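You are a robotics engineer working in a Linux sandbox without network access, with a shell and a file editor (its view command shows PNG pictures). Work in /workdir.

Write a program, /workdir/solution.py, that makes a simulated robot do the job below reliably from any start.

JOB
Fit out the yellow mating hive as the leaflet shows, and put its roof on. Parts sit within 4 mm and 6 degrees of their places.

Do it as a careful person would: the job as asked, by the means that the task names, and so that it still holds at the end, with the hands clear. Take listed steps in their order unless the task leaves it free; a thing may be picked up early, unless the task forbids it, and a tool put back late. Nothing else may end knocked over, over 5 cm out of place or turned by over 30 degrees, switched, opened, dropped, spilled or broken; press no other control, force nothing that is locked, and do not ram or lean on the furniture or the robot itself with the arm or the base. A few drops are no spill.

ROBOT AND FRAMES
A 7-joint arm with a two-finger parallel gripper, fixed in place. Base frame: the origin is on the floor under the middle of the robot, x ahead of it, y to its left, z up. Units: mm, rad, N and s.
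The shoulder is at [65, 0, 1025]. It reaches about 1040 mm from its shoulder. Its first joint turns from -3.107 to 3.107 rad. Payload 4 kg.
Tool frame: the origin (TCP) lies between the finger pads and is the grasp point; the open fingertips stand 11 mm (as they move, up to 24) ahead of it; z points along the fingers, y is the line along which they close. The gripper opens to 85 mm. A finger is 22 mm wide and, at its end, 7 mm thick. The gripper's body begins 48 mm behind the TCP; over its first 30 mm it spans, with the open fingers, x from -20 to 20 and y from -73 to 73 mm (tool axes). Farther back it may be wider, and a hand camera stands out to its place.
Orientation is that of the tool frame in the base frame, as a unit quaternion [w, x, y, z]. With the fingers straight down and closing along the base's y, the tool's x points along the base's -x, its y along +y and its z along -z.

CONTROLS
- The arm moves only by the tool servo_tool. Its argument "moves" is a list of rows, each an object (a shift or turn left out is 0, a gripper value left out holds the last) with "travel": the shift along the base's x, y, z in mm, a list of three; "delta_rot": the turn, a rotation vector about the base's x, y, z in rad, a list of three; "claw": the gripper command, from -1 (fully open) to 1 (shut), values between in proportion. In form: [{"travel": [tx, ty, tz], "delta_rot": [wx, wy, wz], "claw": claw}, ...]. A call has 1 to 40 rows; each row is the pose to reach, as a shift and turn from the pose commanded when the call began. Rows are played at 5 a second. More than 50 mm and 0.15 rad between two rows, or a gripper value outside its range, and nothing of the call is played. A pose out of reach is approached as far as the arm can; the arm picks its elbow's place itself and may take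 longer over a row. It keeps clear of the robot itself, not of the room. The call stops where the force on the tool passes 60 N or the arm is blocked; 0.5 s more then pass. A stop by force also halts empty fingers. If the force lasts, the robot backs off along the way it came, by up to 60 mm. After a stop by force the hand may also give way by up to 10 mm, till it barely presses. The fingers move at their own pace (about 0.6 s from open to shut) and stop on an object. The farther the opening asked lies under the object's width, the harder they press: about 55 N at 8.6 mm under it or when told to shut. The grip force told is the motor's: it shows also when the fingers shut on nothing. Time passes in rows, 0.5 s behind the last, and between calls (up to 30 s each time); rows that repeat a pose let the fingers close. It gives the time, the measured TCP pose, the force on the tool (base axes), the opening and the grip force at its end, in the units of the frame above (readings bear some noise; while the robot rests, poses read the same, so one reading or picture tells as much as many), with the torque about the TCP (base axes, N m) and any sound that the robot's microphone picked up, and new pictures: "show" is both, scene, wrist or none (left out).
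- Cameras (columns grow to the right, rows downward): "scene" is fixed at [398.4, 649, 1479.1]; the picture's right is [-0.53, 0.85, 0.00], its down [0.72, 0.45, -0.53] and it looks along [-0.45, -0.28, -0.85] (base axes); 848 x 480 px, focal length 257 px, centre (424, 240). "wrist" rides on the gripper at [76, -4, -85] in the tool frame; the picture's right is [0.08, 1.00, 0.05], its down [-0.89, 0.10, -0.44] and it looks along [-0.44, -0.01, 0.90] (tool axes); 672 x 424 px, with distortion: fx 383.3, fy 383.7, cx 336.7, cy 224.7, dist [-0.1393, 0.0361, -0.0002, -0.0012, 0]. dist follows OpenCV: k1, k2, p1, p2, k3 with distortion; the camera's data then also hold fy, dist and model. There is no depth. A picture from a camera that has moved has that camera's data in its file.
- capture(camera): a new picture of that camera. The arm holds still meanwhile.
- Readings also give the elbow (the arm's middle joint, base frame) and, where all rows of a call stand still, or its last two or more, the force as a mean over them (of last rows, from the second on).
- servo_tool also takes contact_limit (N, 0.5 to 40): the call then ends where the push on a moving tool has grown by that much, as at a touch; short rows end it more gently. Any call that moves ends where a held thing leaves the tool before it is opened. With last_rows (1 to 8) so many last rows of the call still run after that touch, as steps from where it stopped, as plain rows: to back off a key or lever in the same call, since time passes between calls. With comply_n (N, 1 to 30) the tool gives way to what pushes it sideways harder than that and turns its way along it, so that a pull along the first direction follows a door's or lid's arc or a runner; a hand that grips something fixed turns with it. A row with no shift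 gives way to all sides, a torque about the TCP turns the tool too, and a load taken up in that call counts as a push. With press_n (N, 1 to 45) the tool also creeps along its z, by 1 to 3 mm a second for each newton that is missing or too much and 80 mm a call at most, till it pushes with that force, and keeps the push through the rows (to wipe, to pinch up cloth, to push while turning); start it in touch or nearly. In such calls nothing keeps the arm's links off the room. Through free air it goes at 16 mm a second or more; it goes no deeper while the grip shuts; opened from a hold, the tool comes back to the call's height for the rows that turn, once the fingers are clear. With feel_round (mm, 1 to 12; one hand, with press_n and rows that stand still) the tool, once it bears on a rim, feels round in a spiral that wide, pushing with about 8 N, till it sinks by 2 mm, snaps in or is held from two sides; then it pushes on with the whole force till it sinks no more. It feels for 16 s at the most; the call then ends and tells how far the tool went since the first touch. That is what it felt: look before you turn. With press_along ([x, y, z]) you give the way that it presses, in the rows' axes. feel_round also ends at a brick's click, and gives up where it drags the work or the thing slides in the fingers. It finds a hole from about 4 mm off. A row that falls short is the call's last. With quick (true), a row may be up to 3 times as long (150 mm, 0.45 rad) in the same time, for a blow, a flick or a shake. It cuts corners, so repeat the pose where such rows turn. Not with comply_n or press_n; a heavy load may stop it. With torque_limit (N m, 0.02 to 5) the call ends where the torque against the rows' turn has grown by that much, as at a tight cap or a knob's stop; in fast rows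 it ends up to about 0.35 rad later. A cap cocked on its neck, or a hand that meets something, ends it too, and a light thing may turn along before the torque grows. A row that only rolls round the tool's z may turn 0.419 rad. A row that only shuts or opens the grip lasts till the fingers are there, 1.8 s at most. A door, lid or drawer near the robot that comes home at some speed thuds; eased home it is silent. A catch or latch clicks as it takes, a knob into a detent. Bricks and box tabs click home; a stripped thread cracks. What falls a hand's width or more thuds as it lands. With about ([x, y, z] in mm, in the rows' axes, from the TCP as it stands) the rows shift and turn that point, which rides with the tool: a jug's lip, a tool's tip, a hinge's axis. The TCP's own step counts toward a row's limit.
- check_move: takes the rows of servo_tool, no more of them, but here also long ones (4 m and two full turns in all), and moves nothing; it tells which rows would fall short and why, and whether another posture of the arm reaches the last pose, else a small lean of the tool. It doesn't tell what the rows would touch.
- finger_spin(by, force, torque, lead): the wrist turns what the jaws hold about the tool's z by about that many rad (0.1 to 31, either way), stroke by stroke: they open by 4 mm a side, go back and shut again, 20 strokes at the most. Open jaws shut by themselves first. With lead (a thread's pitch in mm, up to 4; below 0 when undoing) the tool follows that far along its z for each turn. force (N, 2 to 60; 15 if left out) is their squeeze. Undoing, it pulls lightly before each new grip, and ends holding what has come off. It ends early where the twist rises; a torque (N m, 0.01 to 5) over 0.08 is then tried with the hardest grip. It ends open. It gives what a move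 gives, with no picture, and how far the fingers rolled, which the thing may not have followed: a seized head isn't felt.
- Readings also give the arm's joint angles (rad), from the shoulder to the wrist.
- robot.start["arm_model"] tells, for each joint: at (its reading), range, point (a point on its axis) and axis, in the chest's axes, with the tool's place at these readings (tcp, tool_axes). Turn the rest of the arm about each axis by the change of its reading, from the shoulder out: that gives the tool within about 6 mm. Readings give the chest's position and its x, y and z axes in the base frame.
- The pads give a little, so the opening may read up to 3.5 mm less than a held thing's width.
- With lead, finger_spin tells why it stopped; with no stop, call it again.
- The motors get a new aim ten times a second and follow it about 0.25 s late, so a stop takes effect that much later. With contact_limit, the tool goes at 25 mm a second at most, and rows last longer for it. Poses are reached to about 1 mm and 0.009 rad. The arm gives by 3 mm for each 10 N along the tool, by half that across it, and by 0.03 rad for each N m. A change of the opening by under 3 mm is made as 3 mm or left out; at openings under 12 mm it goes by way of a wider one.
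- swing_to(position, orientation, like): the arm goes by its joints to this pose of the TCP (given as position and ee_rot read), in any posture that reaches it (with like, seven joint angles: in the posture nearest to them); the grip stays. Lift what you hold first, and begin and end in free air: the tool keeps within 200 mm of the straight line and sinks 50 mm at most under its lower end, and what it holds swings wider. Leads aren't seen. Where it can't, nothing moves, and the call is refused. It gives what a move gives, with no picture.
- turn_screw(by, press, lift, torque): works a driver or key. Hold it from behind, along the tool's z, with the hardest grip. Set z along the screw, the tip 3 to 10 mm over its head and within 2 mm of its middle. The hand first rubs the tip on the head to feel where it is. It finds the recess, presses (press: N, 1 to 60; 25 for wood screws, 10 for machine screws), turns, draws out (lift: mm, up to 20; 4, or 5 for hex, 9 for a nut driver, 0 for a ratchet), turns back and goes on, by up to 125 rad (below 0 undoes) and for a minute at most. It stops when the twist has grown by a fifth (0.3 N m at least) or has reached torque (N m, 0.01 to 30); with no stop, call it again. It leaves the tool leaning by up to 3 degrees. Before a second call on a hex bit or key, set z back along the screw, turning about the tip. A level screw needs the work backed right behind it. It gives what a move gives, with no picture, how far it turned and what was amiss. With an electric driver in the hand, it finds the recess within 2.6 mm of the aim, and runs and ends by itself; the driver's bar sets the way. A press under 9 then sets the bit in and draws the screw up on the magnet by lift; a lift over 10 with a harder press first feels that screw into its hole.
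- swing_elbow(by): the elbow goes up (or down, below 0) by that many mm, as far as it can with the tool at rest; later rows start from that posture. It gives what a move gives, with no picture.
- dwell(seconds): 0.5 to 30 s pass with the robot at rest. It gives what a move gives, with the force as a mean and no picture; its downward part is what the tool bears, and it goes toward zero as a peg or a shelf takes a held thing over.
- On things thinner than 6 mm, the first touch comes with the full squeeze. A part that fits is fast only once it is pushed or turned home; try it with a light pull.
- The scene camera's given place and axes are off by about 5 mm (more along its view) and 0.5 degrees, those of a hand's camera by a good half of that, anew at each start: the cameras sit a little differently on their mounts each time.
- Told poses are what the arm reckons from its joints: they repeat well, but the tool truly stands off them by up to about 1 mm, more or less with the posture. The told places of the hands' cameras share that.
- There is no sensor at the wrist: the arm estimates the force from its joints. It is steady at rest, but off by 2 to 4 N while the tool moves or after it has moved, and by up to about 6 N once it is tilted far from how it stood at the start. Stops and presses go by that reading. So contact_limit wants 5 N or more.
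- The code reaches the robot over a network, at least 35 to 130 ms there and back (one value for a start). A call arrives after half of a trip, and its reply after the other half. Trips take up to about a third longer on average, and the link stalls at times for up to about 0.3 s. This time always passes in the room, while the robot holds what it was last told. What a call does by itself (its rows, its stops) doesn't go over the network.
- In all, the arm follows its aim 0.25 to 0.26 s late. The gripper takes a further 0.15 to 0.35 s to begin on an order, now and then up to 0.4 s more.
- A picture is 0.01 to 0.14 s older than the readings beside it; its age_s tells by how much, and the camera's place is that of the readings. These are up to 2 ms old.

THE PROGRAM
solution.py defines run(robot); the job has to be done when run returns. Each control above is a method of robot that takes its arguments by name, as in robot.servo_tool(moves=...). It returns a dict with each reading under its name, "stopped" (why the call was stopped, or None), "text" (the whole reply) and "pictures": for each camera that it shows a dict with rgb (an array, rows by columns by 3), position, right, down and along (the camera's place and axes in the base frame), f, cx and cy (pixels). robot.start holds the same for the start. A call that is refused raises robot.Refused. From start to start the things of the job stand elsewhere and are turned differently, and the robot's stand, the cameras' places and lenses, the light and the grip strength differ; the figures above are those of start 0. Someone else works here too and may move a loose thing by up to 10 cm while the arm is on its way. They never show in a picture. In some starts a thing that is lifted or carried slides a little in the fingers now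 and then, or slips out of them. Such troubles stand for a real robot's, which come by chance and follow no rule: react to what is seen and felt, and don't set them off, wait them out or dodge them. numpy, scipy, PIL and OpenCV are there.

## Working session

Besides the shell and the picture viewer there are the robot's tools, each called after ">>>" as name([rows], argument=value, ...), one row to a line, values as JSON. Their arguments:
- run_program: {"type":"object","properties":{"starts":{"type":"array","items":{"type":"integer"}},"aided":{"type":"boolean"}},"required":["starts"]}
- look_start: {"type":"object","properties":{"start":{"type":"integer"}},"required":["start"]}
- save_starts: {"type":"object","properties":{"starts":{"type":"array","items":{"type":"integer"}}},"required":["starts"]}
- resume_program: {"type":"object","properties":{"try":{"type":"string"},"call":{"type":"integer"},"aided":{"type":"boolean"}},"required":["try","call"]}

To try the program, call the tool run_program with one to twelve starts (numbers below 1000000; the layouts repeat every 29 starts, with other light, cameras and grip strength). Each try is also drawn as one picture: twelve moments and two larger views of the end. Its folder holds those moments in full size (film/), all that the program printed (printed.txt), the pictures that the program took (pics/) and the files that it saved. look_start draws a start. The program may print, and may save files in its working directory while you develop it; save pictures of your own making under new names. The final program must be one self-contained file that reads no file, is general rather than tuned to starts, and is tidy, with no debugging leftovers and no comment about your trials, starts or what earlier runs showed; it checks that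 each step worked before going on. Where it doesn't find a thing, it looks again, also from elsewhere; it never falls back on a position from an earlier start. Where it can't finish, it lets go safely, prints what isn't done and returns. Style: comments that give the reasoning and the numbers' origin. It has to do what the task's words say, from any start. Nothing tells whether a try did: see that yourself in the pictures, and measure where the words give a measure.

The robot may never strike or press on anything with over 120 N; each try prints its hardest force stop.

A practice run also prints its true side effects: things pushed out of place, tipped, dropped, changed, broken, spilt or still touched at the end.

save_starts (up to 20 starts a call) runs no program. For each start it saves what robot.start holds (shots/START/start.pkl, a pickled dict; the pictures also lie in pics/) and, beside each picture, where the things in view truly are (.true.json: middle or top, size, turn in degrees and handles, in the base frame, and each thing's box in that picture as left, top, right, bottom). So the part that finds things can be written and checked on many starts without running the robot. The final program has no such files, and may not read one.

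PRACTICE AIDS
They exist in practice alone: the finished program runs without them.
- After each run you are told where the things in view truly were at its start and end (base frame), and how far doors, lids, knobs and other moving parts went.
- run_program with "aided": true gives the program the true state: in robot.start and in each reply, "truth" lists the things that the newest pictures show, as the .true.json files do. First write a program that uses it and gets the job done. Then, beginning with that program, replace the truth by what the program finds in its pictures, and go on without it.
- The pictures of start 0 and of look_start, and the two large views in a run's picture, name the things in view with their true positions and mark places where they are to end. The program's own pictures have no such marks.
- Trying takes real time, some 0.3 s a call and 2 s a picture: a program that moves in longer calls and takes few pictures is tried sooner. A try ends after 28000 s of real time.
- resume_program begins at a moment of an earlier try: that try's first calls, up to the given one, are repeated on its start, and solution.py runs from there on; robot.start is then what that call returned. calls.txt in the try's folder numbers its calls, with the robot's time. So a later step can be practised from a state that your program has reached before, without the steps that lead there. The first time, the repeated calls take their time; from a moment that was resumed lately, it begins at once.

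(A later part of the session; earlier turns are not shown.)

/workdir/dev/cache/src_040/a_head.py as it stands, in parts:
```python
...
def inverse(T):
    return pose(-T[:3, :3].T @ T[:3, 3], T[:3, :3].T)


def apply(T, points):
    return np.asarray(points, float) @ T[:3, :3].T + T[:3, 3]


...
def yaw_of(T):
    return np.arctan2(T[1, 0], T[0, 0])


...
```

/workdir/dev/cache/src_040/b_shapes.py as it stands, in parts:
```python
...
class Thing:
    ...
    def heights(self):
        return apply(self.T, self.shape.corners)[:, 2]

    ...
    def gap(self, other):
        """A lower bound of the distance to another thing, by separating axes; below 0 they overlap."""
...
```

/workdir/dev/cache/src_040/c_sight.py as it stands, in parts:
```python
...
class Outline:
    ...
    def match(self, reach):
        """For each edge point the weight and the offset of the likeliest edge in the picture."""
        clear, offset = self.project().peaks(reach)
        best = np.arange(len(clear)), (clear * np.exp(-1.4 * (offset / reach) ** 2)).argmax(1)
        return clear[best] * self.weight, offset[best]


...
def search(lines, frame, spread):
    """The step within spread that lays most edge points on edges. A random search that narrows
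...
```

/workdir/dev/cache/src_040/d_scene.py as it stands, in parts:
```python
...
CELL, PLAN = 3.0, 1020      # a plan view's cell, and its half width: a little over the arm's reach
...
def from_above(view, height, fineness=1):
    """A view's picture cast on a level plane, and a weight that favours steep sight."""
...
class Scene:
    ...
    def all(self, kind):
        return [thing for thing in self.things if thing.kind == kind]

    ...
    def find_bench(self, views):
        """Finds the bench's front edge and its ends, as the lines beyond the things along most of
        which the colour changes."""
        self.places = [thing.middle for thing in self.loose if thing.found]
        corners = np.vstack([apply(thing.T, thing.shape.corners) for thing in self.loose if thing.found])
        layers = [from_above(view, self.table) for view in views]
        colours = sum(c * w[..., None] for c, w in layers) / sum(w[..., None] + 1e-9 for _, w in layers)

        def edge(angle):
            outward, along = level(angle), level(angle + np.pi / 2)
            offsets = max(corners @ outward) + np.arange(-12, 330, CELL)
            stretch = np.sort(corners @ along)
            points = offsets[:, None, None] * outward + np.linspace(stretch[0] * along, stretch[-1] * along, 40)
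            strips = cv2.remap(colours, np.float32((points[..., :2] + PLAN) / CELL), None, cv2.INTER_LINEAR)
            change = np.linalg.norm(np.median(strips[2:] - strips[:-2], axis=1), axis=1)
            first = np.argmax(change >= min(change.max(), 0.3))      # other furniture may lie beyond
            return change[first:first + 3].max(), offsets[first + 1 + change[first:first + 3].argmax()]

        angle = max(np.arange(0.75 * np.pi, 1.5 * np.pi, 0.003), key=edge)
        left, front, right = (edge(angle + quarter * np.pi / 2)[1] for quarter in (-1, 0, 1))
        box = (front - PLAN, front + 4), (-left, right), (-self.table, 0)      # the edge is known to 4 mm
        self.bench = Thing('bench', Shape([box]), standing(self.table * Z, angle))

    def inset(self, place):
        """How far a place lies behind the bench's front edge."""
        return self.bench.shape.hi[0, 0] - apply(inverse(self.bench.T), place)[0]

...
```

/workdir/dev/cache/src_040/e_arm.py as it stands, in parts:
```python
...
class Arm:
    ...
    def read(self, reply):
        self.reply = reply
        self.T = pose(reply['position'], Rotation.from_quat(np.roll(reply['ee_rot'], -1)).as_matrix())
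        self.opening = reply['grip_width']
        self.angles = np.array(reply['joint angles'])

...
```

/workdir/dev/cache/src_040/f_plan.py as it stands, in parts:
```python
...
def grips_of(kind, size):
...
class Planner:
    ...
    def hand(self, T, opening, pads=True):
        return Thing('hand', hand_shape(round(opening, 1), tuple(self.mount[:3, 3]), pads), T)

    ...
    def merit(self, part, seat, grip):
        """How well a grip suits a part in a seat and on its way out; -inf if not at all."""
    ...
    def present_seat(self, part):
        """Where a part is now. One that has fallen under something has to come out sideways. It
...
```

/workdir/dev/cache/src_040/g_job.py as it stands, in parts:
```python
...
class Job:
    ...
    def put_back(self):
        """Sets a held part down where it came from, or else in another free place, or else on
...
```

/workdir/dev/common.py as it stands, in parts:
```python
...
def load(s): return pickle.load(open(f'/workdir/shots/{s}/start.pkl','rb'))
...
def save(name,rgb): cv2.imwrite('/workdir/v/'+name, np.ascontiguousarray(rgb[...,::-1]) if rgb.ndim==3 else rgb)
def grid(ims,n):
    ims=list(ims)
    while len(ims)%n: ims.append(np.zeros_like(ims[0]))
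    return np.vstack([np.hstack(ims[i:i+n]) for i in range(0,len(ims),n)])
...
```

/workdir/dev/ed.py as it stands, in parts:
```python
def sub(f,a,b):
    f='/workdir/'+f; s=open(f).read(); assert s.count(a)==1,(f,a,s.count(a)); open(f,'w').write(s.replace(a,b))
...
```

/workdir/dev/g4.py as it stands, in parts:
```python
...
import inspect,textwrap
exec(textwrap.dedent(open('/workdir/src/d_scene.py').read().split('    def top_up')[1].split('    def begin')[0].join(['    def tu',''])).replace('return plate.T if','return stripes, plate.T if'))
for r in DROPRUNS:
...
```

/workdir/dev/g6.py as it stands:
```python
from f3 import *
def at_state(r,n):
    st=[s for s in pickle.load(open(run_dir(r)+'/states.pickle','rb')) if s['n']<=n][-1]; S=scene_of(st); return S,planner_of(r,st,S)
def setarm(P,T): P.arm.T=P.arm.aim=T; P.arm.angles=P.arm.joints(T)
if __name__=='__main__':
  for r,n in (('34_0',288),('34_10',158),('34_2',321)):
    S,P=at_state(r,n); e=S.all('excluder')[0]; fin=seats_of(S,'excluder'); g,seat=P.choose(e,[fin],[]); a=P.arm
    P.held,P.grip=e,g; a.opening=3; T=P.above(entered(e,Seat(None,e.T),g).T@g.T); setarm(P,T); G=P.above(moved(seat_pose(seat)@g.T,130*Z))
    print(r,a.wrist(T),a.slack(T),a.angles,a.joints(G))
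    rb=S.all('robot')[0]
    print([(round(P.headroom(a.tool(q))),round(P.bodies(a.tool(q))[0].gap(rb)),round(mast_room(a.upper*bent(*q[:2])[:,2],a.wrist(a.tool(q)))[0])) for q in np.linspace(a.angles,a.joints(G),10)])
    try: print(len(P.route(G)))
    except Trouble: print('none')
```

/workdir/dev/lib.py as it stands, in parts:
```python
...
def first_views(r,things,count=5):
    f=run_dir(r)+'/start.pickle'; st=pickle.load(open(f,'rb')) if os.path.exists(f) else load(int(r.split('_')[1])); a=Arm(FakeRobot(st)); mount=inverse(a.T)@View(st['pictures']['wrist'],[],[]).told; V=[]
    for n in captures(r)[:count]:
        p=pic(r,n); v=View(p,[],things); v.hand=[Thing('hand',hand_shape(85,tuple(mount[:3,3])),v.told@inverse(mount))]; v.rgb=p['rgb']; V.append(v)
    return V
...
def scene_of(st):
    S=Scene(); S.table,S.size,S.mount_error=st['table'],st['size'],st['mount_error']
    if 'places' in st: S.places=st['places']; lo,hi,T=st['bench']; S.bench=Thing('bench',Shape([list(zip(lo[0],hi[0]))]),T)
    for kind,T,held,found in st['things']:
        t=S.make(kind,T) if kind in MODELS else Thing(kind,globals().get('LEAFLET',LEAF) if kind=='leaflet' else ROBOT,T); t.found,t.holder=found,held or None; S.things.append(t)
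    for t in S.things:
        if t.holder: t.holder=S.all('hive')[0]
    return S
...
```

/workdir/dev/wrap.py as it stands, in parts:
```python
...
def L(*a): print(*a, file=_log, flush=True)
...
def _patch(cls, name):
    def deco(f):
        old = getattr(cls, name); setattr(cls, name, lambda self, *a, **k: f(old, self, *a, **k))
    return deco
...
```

View /workdir/v/a.png

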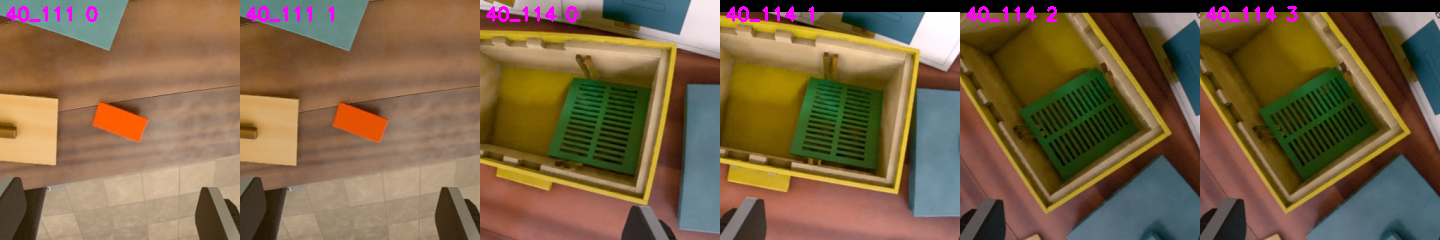

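```bash
cd /workdir/dev; export OMP_NUM_THREADS=1; grep -A14 MEASURED ../runs/040_start111/log.txt | cut -c1-120; cat > i1.py <<'E'
from g6 import *
S,P=at_state('40_111',208); t=S.all('slide')[0]; print(S.table,S.bench.shape.lo,S.bench.shape.hi,np.degrees(yaw_of(S.bench.T)),apply(inverse(S.bench.T),t.middle),S.inset(t.middle))
for g in grips_of('slide',S.size)[:4]:
    H=P.hand(t.T@g.T,g.width); print(H.heights.min()-S.table,H.gap(S.bench),P.merit(t,P.present_seat(t),g))
S,P=at_state('40_114',150); t=S.all('excluder')[0]; h=S.all('hive')[0]; print(S.size,apply(inverse(h.T)@t.T,t.shape.corners)/S.size)
E
python i1.py; grep -B14 -m1 TROUBLE ../runs/040_start114/log.txt | cut -c1-220
```

```text
MEASURED table 729.3 size 0.9411 (210.8) mount [1.9 0.0 1.7 | -0.0 -0.6 0.4] 
   roof [ 668.5  363.4  754. ] 117 ERR -0.5,-0.6,-1.0/-0.1 tilt 0 
   crown board [ 440.1  264.5  738.4] 129 ERR 0.1,-0.5,-0.6/0.1 tilt 0 
   hive [ 421.3  496.   783.9] 149 ERR -0.7,0.0,-1.1/0.0 tilt 0 
   frame [  76.9  580.4  791.6] 150 ERR -0.1,-0.6,-0.4/-0.1 tilt 0 
   frame [ 121.8  554.6  791.5] 150 ERR -0.2,-0.4,-0.5/0.0 tilt 0 
   frame [ 167.7  527.6  791.8] 150 ERR 0.7,-1.4,-0.2/0.3 tilt 0 
   stand [ 121.4  554.5  778.5] 150 ERR -0.6,-0.5,-0.5/0.1 tilt 0 
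   feeder [ 591.9  133.2  773.2] 36 ERR -0.1,-0.8,0.2/0.5 tilt 0 
   excluder [  11.9  656.9  780.8] 149 ERR 0.9,-1.1,-0.2/1.0 tilt 1 
   block [-11.4 624.3 742.4] -32  
   slide [ 272.3  416.7  732.9] 92 ERR -0.7,-1.3,-0.1/0.4 tilt 76 
   leaflet [ 527.4  746.   859.3] -38 ERR -0.6,2.0,6.3/0.7 tilt 0 
   robot [  37.7   39.2  961.3] 0 
INSTALL excluder cpu 39
729.3354065305372 [[ -400.06 -1028.13  -729.34]] [[ 623.94 -334.38    0.  ]] 145.82890232797297 [-415.76 -442.23    3.62] 1039.69880907513
-20.599353294685784 28.08737319232023 52.30997633638306
-11.357844041687486 28.08737319232023 52.30997633638306
-35.538921939915554 29.36540889362334 -inf
-10.316912093485712 29.36540889362334 -inf
0.9935904818294123 [[  2.21 -49.94  60.07]
 [ 99.2  -50.84  59.7 ]
 [  2.97  51.46  12.5 ]
 [ 99.97  50.55  12.13]
 [  2.19 -51.21  57.35]
 [ 99.18 -52.11  56.98]
 [  2.95  50.18   9.78]
 [ 99.95  49.28   9.42]]
   #28 t92 swun [ 255.  615.  890.] e [-0.3 -0.   0. ] [-0.1 -3.1  1.3] F [-1.2, -1.0, -0.4] w 26.8
   #29 t93 play [ 255.  615.  880.] e [-0.4  0.2 -0.3] [-2.6 -1.6  1.3] F [-0.9, -0.5, 0.6] w 26.8
  fit1 excluder r.take [23, 25, 30] 0.79(91) 0.74(92) 0.67(78) [0.1 0.1 -0.1 | 0.1 -0.1 -0.0] ERR 0.3,-0.6,-0.4/-0.4 tilt 1
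   #31 t94 play [ 255.  616.  866.] e [-0.5  0.7 -0.2] [-0.4  0.7  1.5] F [-1.8, -0.4, -0.3] w 26.8
   #32 t97 play [ 256.  615.  834.] e [ 0.1  0.2 -0.4] [ 1.1  3.2  1.5] F [0.1, -0.4, 0.0] w 26.8
   #33 t98 grip [ 255.  615.  835.] e [-0.1  0.2  0.2] [ 3.   3.6  1.5] F [-0.9, -0.2, 0.4] w 2.8
   #34 t100 play [ 255.  615.  880.] e [-0.2 -0.4 -0.1] [ 1.1  3.2  1.5] F [-1.4, -0.7, -0.3] w 2.8
PUT cpu 40
   #35 t105 play [ 255.  615.  961.] e [-0.  -0.3  0.4] [ 1.6  1.2 -0.4] F [-0.4, -0.1, -0.5] w 2.8
   #36 t106 swun [ 302.  565.  962.] e [ 0.5 -0.3  0.2] [ 3.8  2.2 -0.7] F [-0.4, 0.6, -0.7] w 2.8
   #37 t108 swun [ 346.  515.  964.] e [ 0.6 -0.9  0.1] [-2.9  3.  -1.5] F [-0.8, -0.2, -1.1] w 2.8
   #38 t110 swun [ 389.  466.  964.] e [-0.1 -0.1 -0.6] [-3.   2.7  1.9] F [-1.4, -0.6, -0.4] w 2.8
   #39 t112 swun [ 434.  417.  966.] e [-0.2 -0.4 -0.7] [ 0.8  0.4  3.1] F [-0.8, 0.3, -0.6] w 2.8
   #40 t114 swun [ 463.  385.  968.] e [-14.9  17.1  -0.2] [ -4.4   1.8 174.5] F [0.6, -1.4, -0.5] w 0.0 stopped: the held thing left the tool
TROUBLE the part has slipped out of the fingers
```

```bash
cd /workdir/dev; export OMP_NUM_THREADS=1; cat > i2.py <<'E'
from g6 import *
import re,collections
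C=collections.Counter(); N=collections.Counter(); out=[]
for d in sorted(glob.glob('/workdir/runs/0*_start*')):
    if not os.path.exists(d+'/log.txt'): continue
    k=None; seen=set()
    for l in open(d+'/log.txt'):
        if l.startswith('TAKE '): k=l.split()[1]; N[k]+=1
        if 'left the tool' in l: C[k]+=1; out.append(d.split('/')[-1][1:].replace('start','')+':'+str(k)[:2])
print(C,N,*out)
for d in sorted(glob.glob('/workdir/runs/03[578]_start*')+glob.glob('/workdir/runs/040_start*')):
    st=pickle.load(open(d+'/states.pickle','rb'))
    if not st: continue
    st=st[0]; lo,hi,T=st['bench']; P=np.array(st['places']); c=P.mean(0); u=np.linalg.svd(P[:,:2]-c[:2])[2][0]; a=np.degrees(yaw_of(T))%360
    print(d.split('start')[1],'%.0f %.0f %.0f w%.0f'%(a,a-180-np.degrees(np.arctan2(c[1],c[0]-65)),(a-np.degrees(np.arctan2(u[1],u[0])))%180-90,hi[0,1]-lo[0,1]),end=' | ')
E
python i2.py
```

```text
Counter({'slide': 12, 'feeder': 8, 'frame': 7, 'excluder': 5, 'crown': 5, 'roof': 4}) Counter({'frame': 281, 'slide': 206, 'excluder': 162, 'feeder': 105, 'crown': 83, 'roof': 72}) 16_2:fe 16_2:fe 16_3:fr 16_3:fr 17_4:sl 18_2:fr 19_58:ex 19_68:ex 19_71:cr 19_72:fe 19_72:fr 19_72:sl 19_73:sl 34_7:ex 35_72:fe 35_73:ro 35_74:sl 35_78:sl 35_79:sl 35_79:cr 35_79:cr 35_80:fe 35_81:fe 37_84:fr 37_84:cr 37_87:sl 37_87:ro 37_88:ro 37_90:fe 37_90:sl 38_102:ro 38_103:ex 38_103:fr 38_104:sl 38_104:cr 38_94:sl 38_95:fe 38_97:fr 40_109:sl 40_109:sl 40_114:ex
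58 230 -18 3 w1357 | 68 211 -25 -3 w1360 | 72 222 -23 5 w1358 | 73 215 -22 -3 w1356 | 74 142 -98 87 w496 | 75 167 -88 -67 w589 | 76 224 -15 4 w1358 | 77 270 66 83 w721 | 78 138 -104 82 w701 | 79 216 -27 5 w1355 | 80 218 -8 -0 w1357 | 81 221 -19 -1 w1355 | 76 224 -15 4 w1358 | 82 236 -12 -1 w1360 | 83 218 -10 -1 w1360 | 84 217 -14 6 w1358 | 85 220 -8 4 w1358 | 86 216 -7 1 w1359 | 87 230 -19 3 w1358 | 88 211 -6 -6 w1362 | 89 219 -26 -7 w1359 | 90 224 -18 -6 w1355 | 91 192 -20 1 w1358 | 92 228 -15 -2 w1360 | 100 217 -22 -3 w1362 | 101 221 -24 4 w1359 | 102 215 -22 -3 w1507 | 103 142 -99 86 w430 | 104 237 -19 2 w1466 | 93 223 -24 6 w1357 | 94 211 -18 -3 w1361 | 95 214 -22 -0 w1354 | 96 221 -7 4 w1358 | 97 211 -25 -3 w1362 | 98 218 -11 2 w1360 | 99 217 -16 -4 w1361 | 105 224 -15 4 w1357 | 106 182 -23 -5 w1358 | 107 138 -104 82 w486 | 108 216 -26 5 w1357 | 109 217 -9 -0 w1358 | 110 221 -19 -1 w1353 | 111 146 -101 89 w694 | 112 218 -10 -1 w1361 | 113 217 -14 6 w1357 | 114 220 -8 4 w1363 | 115 216 -7 1 w1356 | 116 230 -19 3 w1356 | 
```

```bash
cd /workdir/dev; export OMP_NUM_THREADS=1; python - <<'E'
from ed import *
sub('src/d_scene.py',"""        angle = max(np.arange(0.75 * np.pi, 1.5 * np.pi, 0.003), key=edge)
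""","""        homeward = np.angle(-corners.mean(0) @ (1, 1j, 0))      # the front edge roughly faces the robot
        angle = max(homeward + np.arange(-0.55, 0.55, 0.003), key=edge)
""")
E
cat > i3.py <<'E'
from g6 import *
for d in sorted(glob.glob('/workdir/runs/03[578]_start*')+glob.glob('/workdir/runs/040_start*')):
    st=pickle.load(open(d+'/states.pickle','rb')); r=d.split('/')[-1][1:].replace('start','')
    if not st or 'Looking again, as the hive' in open(d+'/printed.txt').read()[:40]: continue
    S=scene_of(st[0]); V=first_views(r,S.things,8); a0=yaw_of(S.bench.T)
    for v in V: v.T=v.told@S.mount_error
    S.find_bench(V); b=S.bench
    print(d.split('start')[1],'%.0f w%.0f i%.0f'%(np.degrees(yaw_of(b.T))%360,b.shape.hi[0,1]-b.shape.lo[0,1],min(S.inset(c) for t in S.loose for c in apply(t.T,t.shape.corners))),end=' | ')
E
python i3.py
```

```text
58 230 w1358 i31 | 68 211 w1360 i22 | 72 222 w1358 i19 | 73 215 w1356 i22 | 74 232 w1358 i19 | 75 237 w1360 i25 | 76 224 w1358 i49 | 77 182 w1357 i19 | 78 227 w1350 i40 | 79 216 w1354 i43 | 80 217 w1357 i28 | 81 221 w1355 i34 | 76 224 w1358 i49 | 82 236 w1360 i49 | 83 218 w1360 i28 | 84 217 w1358 i22 | 85 220 w1358 i22 | 86 216 w1359 i19 | 87 230 w1358 i31 | 88 211 w1359 i10 | 89 219 w1359 i13 | 90 224 w1355 i19 | 91 192 w1358 i61 | 92 228 w1357 i28 | 100 217 w1362 i31 | 101 221 w1359 i22 | 102 215 w1504 i22 | 103 232 w1357 i19 | 104 237 w1512 i28 | 93 223 w1357 i19 | 94 211 w1361 i28 | 95 214 w1357 i34 | 96 221 w1359 i22 | 97 211 w1361 i22 | 98 219 w1357 i-5 | 99 217 w1358 i22 | 105 224 w1357 i49 | 106 182 w1358 i19 | 107 228 w1356 i34 | 108 216 w1357 i40 | 109 217 w1358 i28 | 110 222 w1357 i31 | 111 236 w1358 i49 | 112 218 w1361 i28 | 113 217 w1357 i25 | 114 220 w1363 i22 | 115 216 w1358 i22 | 116 230 w1356 i31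 | 
```

```bash
cd /workdir/dev; export OMP_NUM_THREADS=1; python - <<'E'
from ed import *
sub('src/d_scene.py',"np.arange(-12, 330, CELL)","np.arange(0, 330, CELL)")
E
python i3.py | tr '|' '\n' | awk '{printf "%s:%s ", $1, $4}'; cat > i4.py <<'E'
from g6 import *
import re
for d in sorted(glob.glob('/workdir/runs/0*_start*')):
    if not os.path.exists(d+'/log.txt'): continue
    k=None; txt=open(d+'/log.txt').read(); m=re.search(r'hive \[(.*?)\]',txt)
    if not m or 'MEASURED' not in txt: continue
    h=np.array(re.search(r'\n   hive \[(.*?)\]',txt)[1].split(),float); P=[]
    for l in txt.split('\n'):
        if l.startswith('TAKE '): k=l.split()[1]
        m=re.match(r'   #\d+ t(\d+) (\w+) \[(.*?)\]',l)
        if m:
            p=np.array(m[3].split(),float)
            if m[2]=='grip': P=[]
            P.append(p)
        if 'left the tool' in l and len(P)>1: print('%s:%s from%.0f hive%.0f'%(d.split('/')[-1][1:].replace('start',''),k[:2],np.linalg.norm((P[-1]-P[0])[:2]),np.linalg.norm((P[-1]-h)[:2])),end=' | ')
E
echo; python i4.py
```

```text
58:i31 68:i22 72:i19 73:i22 74:i19 75:i25 76:i49 77:i19 78:i40 79:i43 80:i28 81:i34 76:i49 82:i49 83:i28 84:i22 85:i22 86:i19 87:i31 88:i10 89:i13 90:i19 91:i61 92:i28 100:i31 101:i22 102:i22 103:i19 104:i28 93:i19 94:i28 95:i34 96:i22 97:i22 98:i7 99:i22 105:i49 106:i19 107:i34 108:i40 109:i28 110:i31 111:i49 112:i28 113:i25 114:i22 115:i22 116:i31 : 
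16_2:fe from0 hive496 | 16_2:fe from0 hive496 | 16_3:fr from0 hive208 | 16_3:fr from0 hive208 | 17_4:sl from35 hive227 | 18_2:fr from117 hive98 | 19_58:ex from145 hive260 | 19_68:ex from101 hive378 | 19_71:cr from73 hive271 | 19_72:fe from29 hive548 | 19_72:fr from0 hive209 | 19_72:sl from391 hive574 | 19_73:sl from433 hive175 | 34_7:ex from0 hive431 | 35_72:fe from1 hive574 | 35_73:ro from59 hive285 | 35_74:sl from121 hive323 | 35_78:sl from258 hive234 | 35_79:sl from1 hive534 | 35_79:cr from0 hive278 | 35_79:cr from0 hive310 | 35_80:fe from1 hive583 | 35_81:fe from45 hive433 | 37_84:fr from168 hive75 | 37_84:cr from1 hive293 | 37_87:sl from112 hive301 | 37_87:ro from0 hive288 | 37_88:ro from59 hive293 | 37_90:fe from1 hive548 | 37_90:sl from172 hive634 | 38_102:ro from1 hive331 | 38_103:ex from1 hive480 | 38_103:fr from1 hive293 | 38_104:sl from89 hive437 | 38_104:cr from248 hive75 | 38_94:sl from40 hive486 | 38_95:fe from0 hive528 | 38_97:fr from0 hive214 | 40_109:sl from161 hive205 | 40_109:sl from22 hive193 | 40_114:ex from310 hive62 | 
```

```bash
cd /workdir/dev; export OMP_NUM_THREADS=1; cat > i5.py <<'E'
from g6 import *
ims=[]
for r in ('38_98','38_102'):
    S,P=at_state(r,30); V=first_views(r,S.things,8)
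    for v in V: v.T=v.told@S.mount_error
    layers=[from_above(v,S.table) for v in V]; c=sum(c*w[...,None] for c,w in layers)/sum(w[...,None]+1e-9 for _,w in layers)
    b=S.bench; pts=apply(b.T,np.dstack(np.meshgrid(b.shape.hi[0,0]+np.arange(-200,120,3),b.shape.lo[0,1]+np.arange(-100,1600,3),0)))
    ims.append(up(gam(np.uint8(np.clip(np.exp(cv2.remap(c,np.float32((pts[...,:2]+PLAN)/CELL),None,1))-25,0,255))).transpose(1,0,2),1.6))
save('a.png',grid(ims,1))
E
python i5.py
```

```text
(no output)
```

View /workdir/v/a.png

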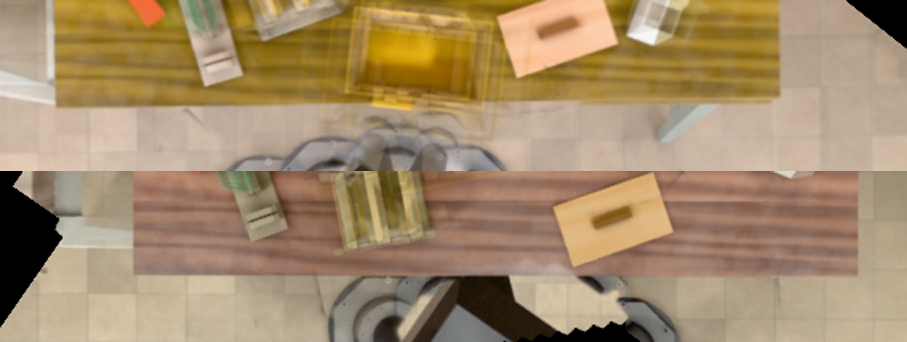

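```bash
cd /workdir/dev; export OMP_NUM_THREADS=1; python - <<'E'
from ed import *
sub('src/d_scene.py',"np.arange(0, 330, CELL)","np.arange(-15, 330, CELL)      # the hive's landing board may jut out")
E
cat > x11.py <<'E'
@_patch(Job, 'install')
def _(old, s, kind, seats):
    try: old(s, kind, seats)
    except Trouble as t:
        print('FAILED', kind, t); L('TROUBLE FAILED', kind)
        with contextlib.suppress(Trouble): s.put_back()
        part = min((t for t in s.scene.loose if t.kind == kind), key=lambda t: t.T[2, 2]); part.holder = part
_print = print
def print(*a, **k):
    if k or not str(a[0]).startswith('Looking'): _print(*a, **k)
_run0 = _run
def _run(robot):
    for kind in ('excluder', 'feeder', 'frame', 'slide', 'crown board', 'roof'): _DROPS[kind] = [None] * (kind == 'frame') * int(_rng.integers(3)) + [None] * (kind == 'slide') * int(_rng.integers(2)) + [max(_rng.uniform(-0.2, 1), 0) ** 1.5 * 260 + 1]
    _run0(robot)
E
cd ..; ./build.sh dev/x11.py
```

```text
(no output)
```

>>> run_program(starts=[111,1,3,5,8,12,15,17], aided=true)

```text
start 111: the program ran to its end; ended at 1551 s after 686 calls; force stops 0; side effects: nuc crown was dropped, not set down; nuc feeder was dropped, not set down; nuc roof was dropped, not set down; picture: runs/041_start111/film.png
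truly, at the start (base frame, mm): hive body middle [422.0, 496.0, 785.0], turned 149.0 degrees; wax frame middle [77.0, 581.0, 792.0], turned 150.0 degrees; wax frame middle [122.0, 555.0, 792.0], turned 150.0 degrees; wax frame middle [167.0, 529.0, 792.0], turned 150.0 degrees; queen excluder middle [11.0, 658.0, 781.0], turned -32.0 degrees; entrance slide middle [273.0, 418.0, 733.0], turned 92.0 degrees; fondant feeder middle [592.0, 134.0, 773.0], turned -144.0 degrees; crown board middle [440.0, 265.0, 739.0], turned -51.0 degrees; hive roof middle [669.0, 364.0, 755.0], turned -63.0 degrees
truly, at the end (base frame, mm): hive body middle [422.0, 498.0, 785.0], turned 150.0 degrees; entrance slide middle [310.0, 439.0, 733.0], turned 69.0 degrees; hive roof middle [415.0, 485.0, 851.0], turned 149.0 degrees; frame stand middle [125.0, 552.0, 779.0], turned -29.0 degrees; mating hive leaflet middle [528.0, 744.0, 853.0], turned -39.0 degrees
FAILED slide no grip on the slide is in reach
The hive is fitted out and has its roof on.

start 1: the program ran to its end; ended at 2873 s after 1132 calls; force stops 1, the hardest at 60 N; side effects: none; picture: runs/041_start1/film.png
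truly, at the start (base frame, mm): hive body middle [510.0, 257.0, 796.0], turned 123.0 degrees; wax frame middle [291.0, 443.0, 804.0], turned 119.0 degrees; wax frame middle [318.0, 395.0, 804.0], turned 119.0 degrees; wax frame middle [345.0, 347.0, 804.0], turned 119.0 degrees; queen excluder middle [365.0, 574.0, 792.0], turned -88.0 degrees; entrance slide middle [183.0, 483.0, 741.0], turned -157.0 degrees; fondant feeder middle [835.0, -249.0, 784.0], turned 155.0 degrees; crown board middle [589.0, -74.0, 747.0], turned -59.0 degrees; hive roof middle [780.0, 34.0, 764.0], turned 20.0 degrees; frame stand middle [318.0, 395.0, 790.0], turned -61.0 degrees; mating hive leaflet middle [753.0, 445.0, 879.0], turned -62.0 degrees
truly, at the end (base frame, mm): hive body middle [506.0, 256.0, 796.0], turned 122.0 degrees; entrance slide middle [313.0, 418.0, 758.0], turned -113.0 degrees; crown board middle [494.0, 248.0, 857.0], turned -58.0 degrees; hive roof middle [713.0, 143.0, 767.0], turned 110.0 degrees; mating hive leaflet middle [756.0, 446.0, 879.0], turned -62.0 degrees
FAILED slide no grip on the slide is in reach
FAILED roof the fingers shut to 11.8 mm on the roof
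The hive is fitted out and has its roof on.

start 3: the program ran to its end; ended at 2221 s after 884 calls; force stops 0; side effects: nuc roof was dropped, not set down; nuc crown was dropped, not set down; nuc feeder was dropped, not set down; picture: runs/041_start3/film.png
truly, at the start (base frame, mm): hive body middle [400.0, 400.0, 788.0], turned 38.0 degrees; wax frame middle [142.0, 567.0, 796.0], turned 128.0 degrees; wax frame middle [176.0, 524.0, 796.0], turned 128.0 degrees; wax frame middle [209.0, 482.0, 796.0], turned 128.0 degrees; queen excluder middle [90.0, 645.0, 785.0], turned -53.0 degrees; fondant feeder middle [771.0, -6.0, 777.0], turned 42.0 degrees; crown board middle [502.0, 94.0, 741.0], turned 125.0 degrees; hive roof middle [741.0, 298.0, 758.0], turned 38.0 degrees; frame stand middle [176.0, 524.0, 782.0], turned -52.0 degrees; slotted block middle [57.0, 621.0, 745.0], turned -53.0 degrees; mating hive leaflet middle [535.0, 689.0, 864.0], turned -36.0 degrees
truly, at the end (base frame, mm): hive body middle [400.0, 400.0, 788.0], turned 38.0 degrees; hive roof middle [391.0, 413.0, 857.0], turned 38.0 degrees; frame stand middle [185.0, 539.0, 782.0], turned -61.0 degrees; mating hive leaflet middle [535.0, 689.0, 864.0], turned -36.0 degrees; slotted block middle [57.0, 622.0, 745.0], turned -53.0 degrees
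The hive is fitted out and has its roof on.

start 5: the program ran to its end; ended at 3214 s after 1464 calls; force stops 0; side effects: nuc frame on the floor; picture: runs/041_start5/film.png
truly, at the start (base frame, mm): hive body middle [438.0, 539.0, 795.0], turned 24.0 degrees; wax frame middle [100.0, 585.0, 803.0], turned 139.0 degrees; wax frame middle [141.0, 549.0, 803.0], turned 139.0 degrees; wax frame middle [182.0, 513.0, 803.0], turned 139.0 degrees; queen excluder middle [58.0, 722.0, 791.0], turned -48.0 degrees; entrance slide middle [276.0, 607.0, 741.0], turned -98.0 degrees; fondant feeder middle [724.0, 15.0, 783.0], turned 111.0 degrees; crown board middle [496.0, 202.0, 747.0], turned -41.0 degrees; hive roof middle [747.0, 246.0, 764.0], turned -41.0 degrees; frame stand middle [141.0, 549.0, 789.0], turned -41.0 degrees
truly, at the end (base frame, mm): hive body middle [437.0, 538.0, 795.0], turned 24.0 degrees; wax frame middle [395.0, 536.0, 802.0], turned 24.0 degrees; wax frame middle [359.0, 520.0, 802.0], turned 24.0 degrees; wax frame middle [389.0, -309.0, 7.0], turned 33.0 degrees; queen excluder middle [456.0, 564.0, 795.0], turned 24.0 degrees; entrance slide middle [276.0, 607.0, 741.0], turned -98.0 degrees; fondant feeder middle [492.0, 580.0, 793.0], turned 24.0 degrees; crown board middle [496.0, 202.0, 747.0], turned -41.0 degrees; hive roof middle [747.0, 246.0, 764.0], turned -41.0 degrees
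FAILED frame the arm fell short of its aim
FAILED slide the arm fell short of its aim
FAILED crown board the arm fell short of its aim
FAILED roof the arm fell short of its aim
The hive is fitted out and has its roof on.

start 8: the program ran to its end; ended at 4040 s after 1744 calls; force stops 0; side effects: nuc feeder on the floor; picture: runs/041_start8/film.png
truly, at the start (base frame, mm): hive body middle [489.0, 439.0, 800.0], turned 151.0 degrees; wax frame middle [254.0, 615.0, 807.0], turned 123.0 degrees; wax frame middle [282.0, 571.0, 807.0], turned 123.0 degrees; wax frame middle [310.0, 528.0, 807.0], turned 123.0 degrees; queen excluder middle [290.0, 742.0, 797.0], turned -64.0 degrees; entrance slide middle [150.0, 774.0, 749.0], turned -142.0 degrees; fondant feeder middle [733.0, -30.0, 789.0], turned -109.0 degrees; crown board middle [526.0, 99.0, 754.0], turned -58.0 degrees; hive roof middle [672.0, 214.0, 770.0], turned -73.0 degrees
truly, at the end (base frame, mm): hive body middle [490.0, 438.0, 800.0], turned 151.0 degrees; hive roof middle [483.0, 426.0, 866.0], turned -30.0 degrees; frame stand middle [281.0, 571.0, 794.0], turned -57.0 degrees
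FAILED feeder the arm fell short of its aim
The hive is fitted out and has its roof on.

start 12: the program ran to its end; ended at 1703 s after 681 calls; force stops 1, the hardest at 60 N; side effects: nuc feeder was dropped, not set down; nuc roof was dropped, not set down; nuc crown was dropped, not set down; picture: runs/041_start12/film.png
truly, at the start (base frame, mm): hive body middle [536.0, 490.0, 803.0], turned 132.0 degrees; wax frame middle [243.0, 507.0, 810.0], turned 126.0 degrees; wax frame middle [274.0, 465.0, 810.0], turned 126.0 degrees; wax frame middle [305.0, 422.0, 810.0], turned 126.0 degrees; queen excluder middle [242.0, 644.0, 799.0], turned -59.0 degrees; entrance slide middle [169.0, 708.0, 751.0], turned -56.0 degrees; fondant feeder middle [680.0, -66.0, 791.0], turned 6.0 degrees; crown board middle [553.0, 129.0, 756.0], turned -45.0 degrees; hive roof middle [778.0, 200.0, 773.0], turned -142.0 degrees; frame stand middle [274.0, 465.0, 797.0], turned -54.0 degrees
truly, at the end (base frame, mm): hive body middle [536.0, 489.0, 803.0], turned 132.0 degrees; entrance slide middle [609.0, 503.0, 797.0], turned 132.0 degrees; hive roof middle [525.0, 480.0, 870.0], turned -48.0 degrees; frame stand middle [274.0, 465.0, 797.0], turned -54.0 degrees
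The hive is fitted out and has its roof on.

start 15: the program ran to its end; ended at 1886 s after 795 calls; force stops 0; side effects: none; picture: runs/041_start15/film.png
truly, at the start (base frame, mm): hive body middle [452.0, 398.0, 785.0], turned -44.0 degrees; wax frame middle [183.0, 462.0, 793.0], turned 136.0 degrees; wax frame middle [220.0, 427.0, 793.0], turned 136.0 degrees; wax frame middle [257.0, 391.0, 793.0], turned 136.0 degrees; queen excluder middle [136.0, 680.0, 782.0], turned -36.0 degrees; entrance slide middle [96.0, 721.0, 737.0], turned -83.0 degrees; fondant feeder middle [714.0, -117.0, 774.0], turned 13.0 degrees; crown board middle [447.0, 57.0, 740.0], turned -36.0 degrees; hive roof middle [643.0, 129.0, 756.0], turned 119.0 degrees; mating hive leaflet middle [709.0, 461.0, 860.0], turned -49.0 degrees; frame stand middle [220.0, 427.0, 780.0], turned -44.0 degrees
truly, at the end (base frame, mm): hive body middle [450.0, 397.0, 785.0], turned -44.0 degrees; hive roof middle [460.0, 407.0, 851.0], turned -44.0 degrees; frame stand middle [220.0, 427.0, 780.0], turned -44.0 degrees; mating hive leaflet middle [711.0, 462.0, 860.0], turned -49.0 degrees
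The hive is fitted out and has its roof on.

start 17: the program ran to its end; ended at 578 s after 235 calls; force stops 0; side effects: none; picture: runs/041_start17/film.png
truly, at the start (base frame, mm): hive body middle [280.0, 417.0, 801.0], turned 81.0 degrees; wax frame middle [58.0, 604.0, 808.0], turned 152.0 degrees; wax frame middle [103.0, 580.0, 808.0], turned 152.0 degrees; wax frame middle [148.0, 556.0, 808.0], turned 152.0 degrees; queen excluder middle [5.0, 731.0, 797.0], turned -40.0 degrees; entrance slide middle [-201.0, 574.0, 750.0], turned 48.0 degrees; fondant feeder middle [620.0, 141.0, 789.0], turned 61.0 degrees; crown board middle [455.0, 204.0, 756.0], turned -40.0 degrees; hive roof middle [566.0, 336.0, 771.0], turned 148.0 degrees
truly, at the end (base frame, mm): hive body middle [280.0, 417.0, 801.0], turned 81.0 degrees; wax frame middle [58.0, 603.0, 808.0], turned 152.0 degrees; wax frame middle [102.0, 579.0, 808.0], turned 152.0 degrees; wax frame middle [149.0, 556.0, 808.0], turned 152.0 degrees; queen excluder middle [-52.0, 858.0, 748.0], turned -128.0 degrees; entrance slide middle [-201.0, 574.0, 750.0], turned 48.0 degrees; fondant feeder middle [620.0, 141.0, 789.0], turned 61.0 degrees; crown board middle [455.0, 204.0, 756.0], turned -40.0 degrees; hive roof middle [566.0, 336.0, 771.0], turned 148.0 degrees; slotted block middle [-20.0, 702.0, 760.0], turned -40.0 degrees; frame stand middle [103.0, 580.0, 795.0], turned -28.0 degrees
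FAILED excluder the arm fell short of its aim
FAILED feeder the arm fell short of its aim
FAILED frame the arm fell short of its aim
FAILED frame the arm fell short of its aim
FAILED frame the arm fell short of its aim
FAILED slide the arm fell short of its aim
FAILED crown board the arm fell short of its aim
FAILED roof the arm fell short of its aim
The hive is fitted out and has its roof on.
```

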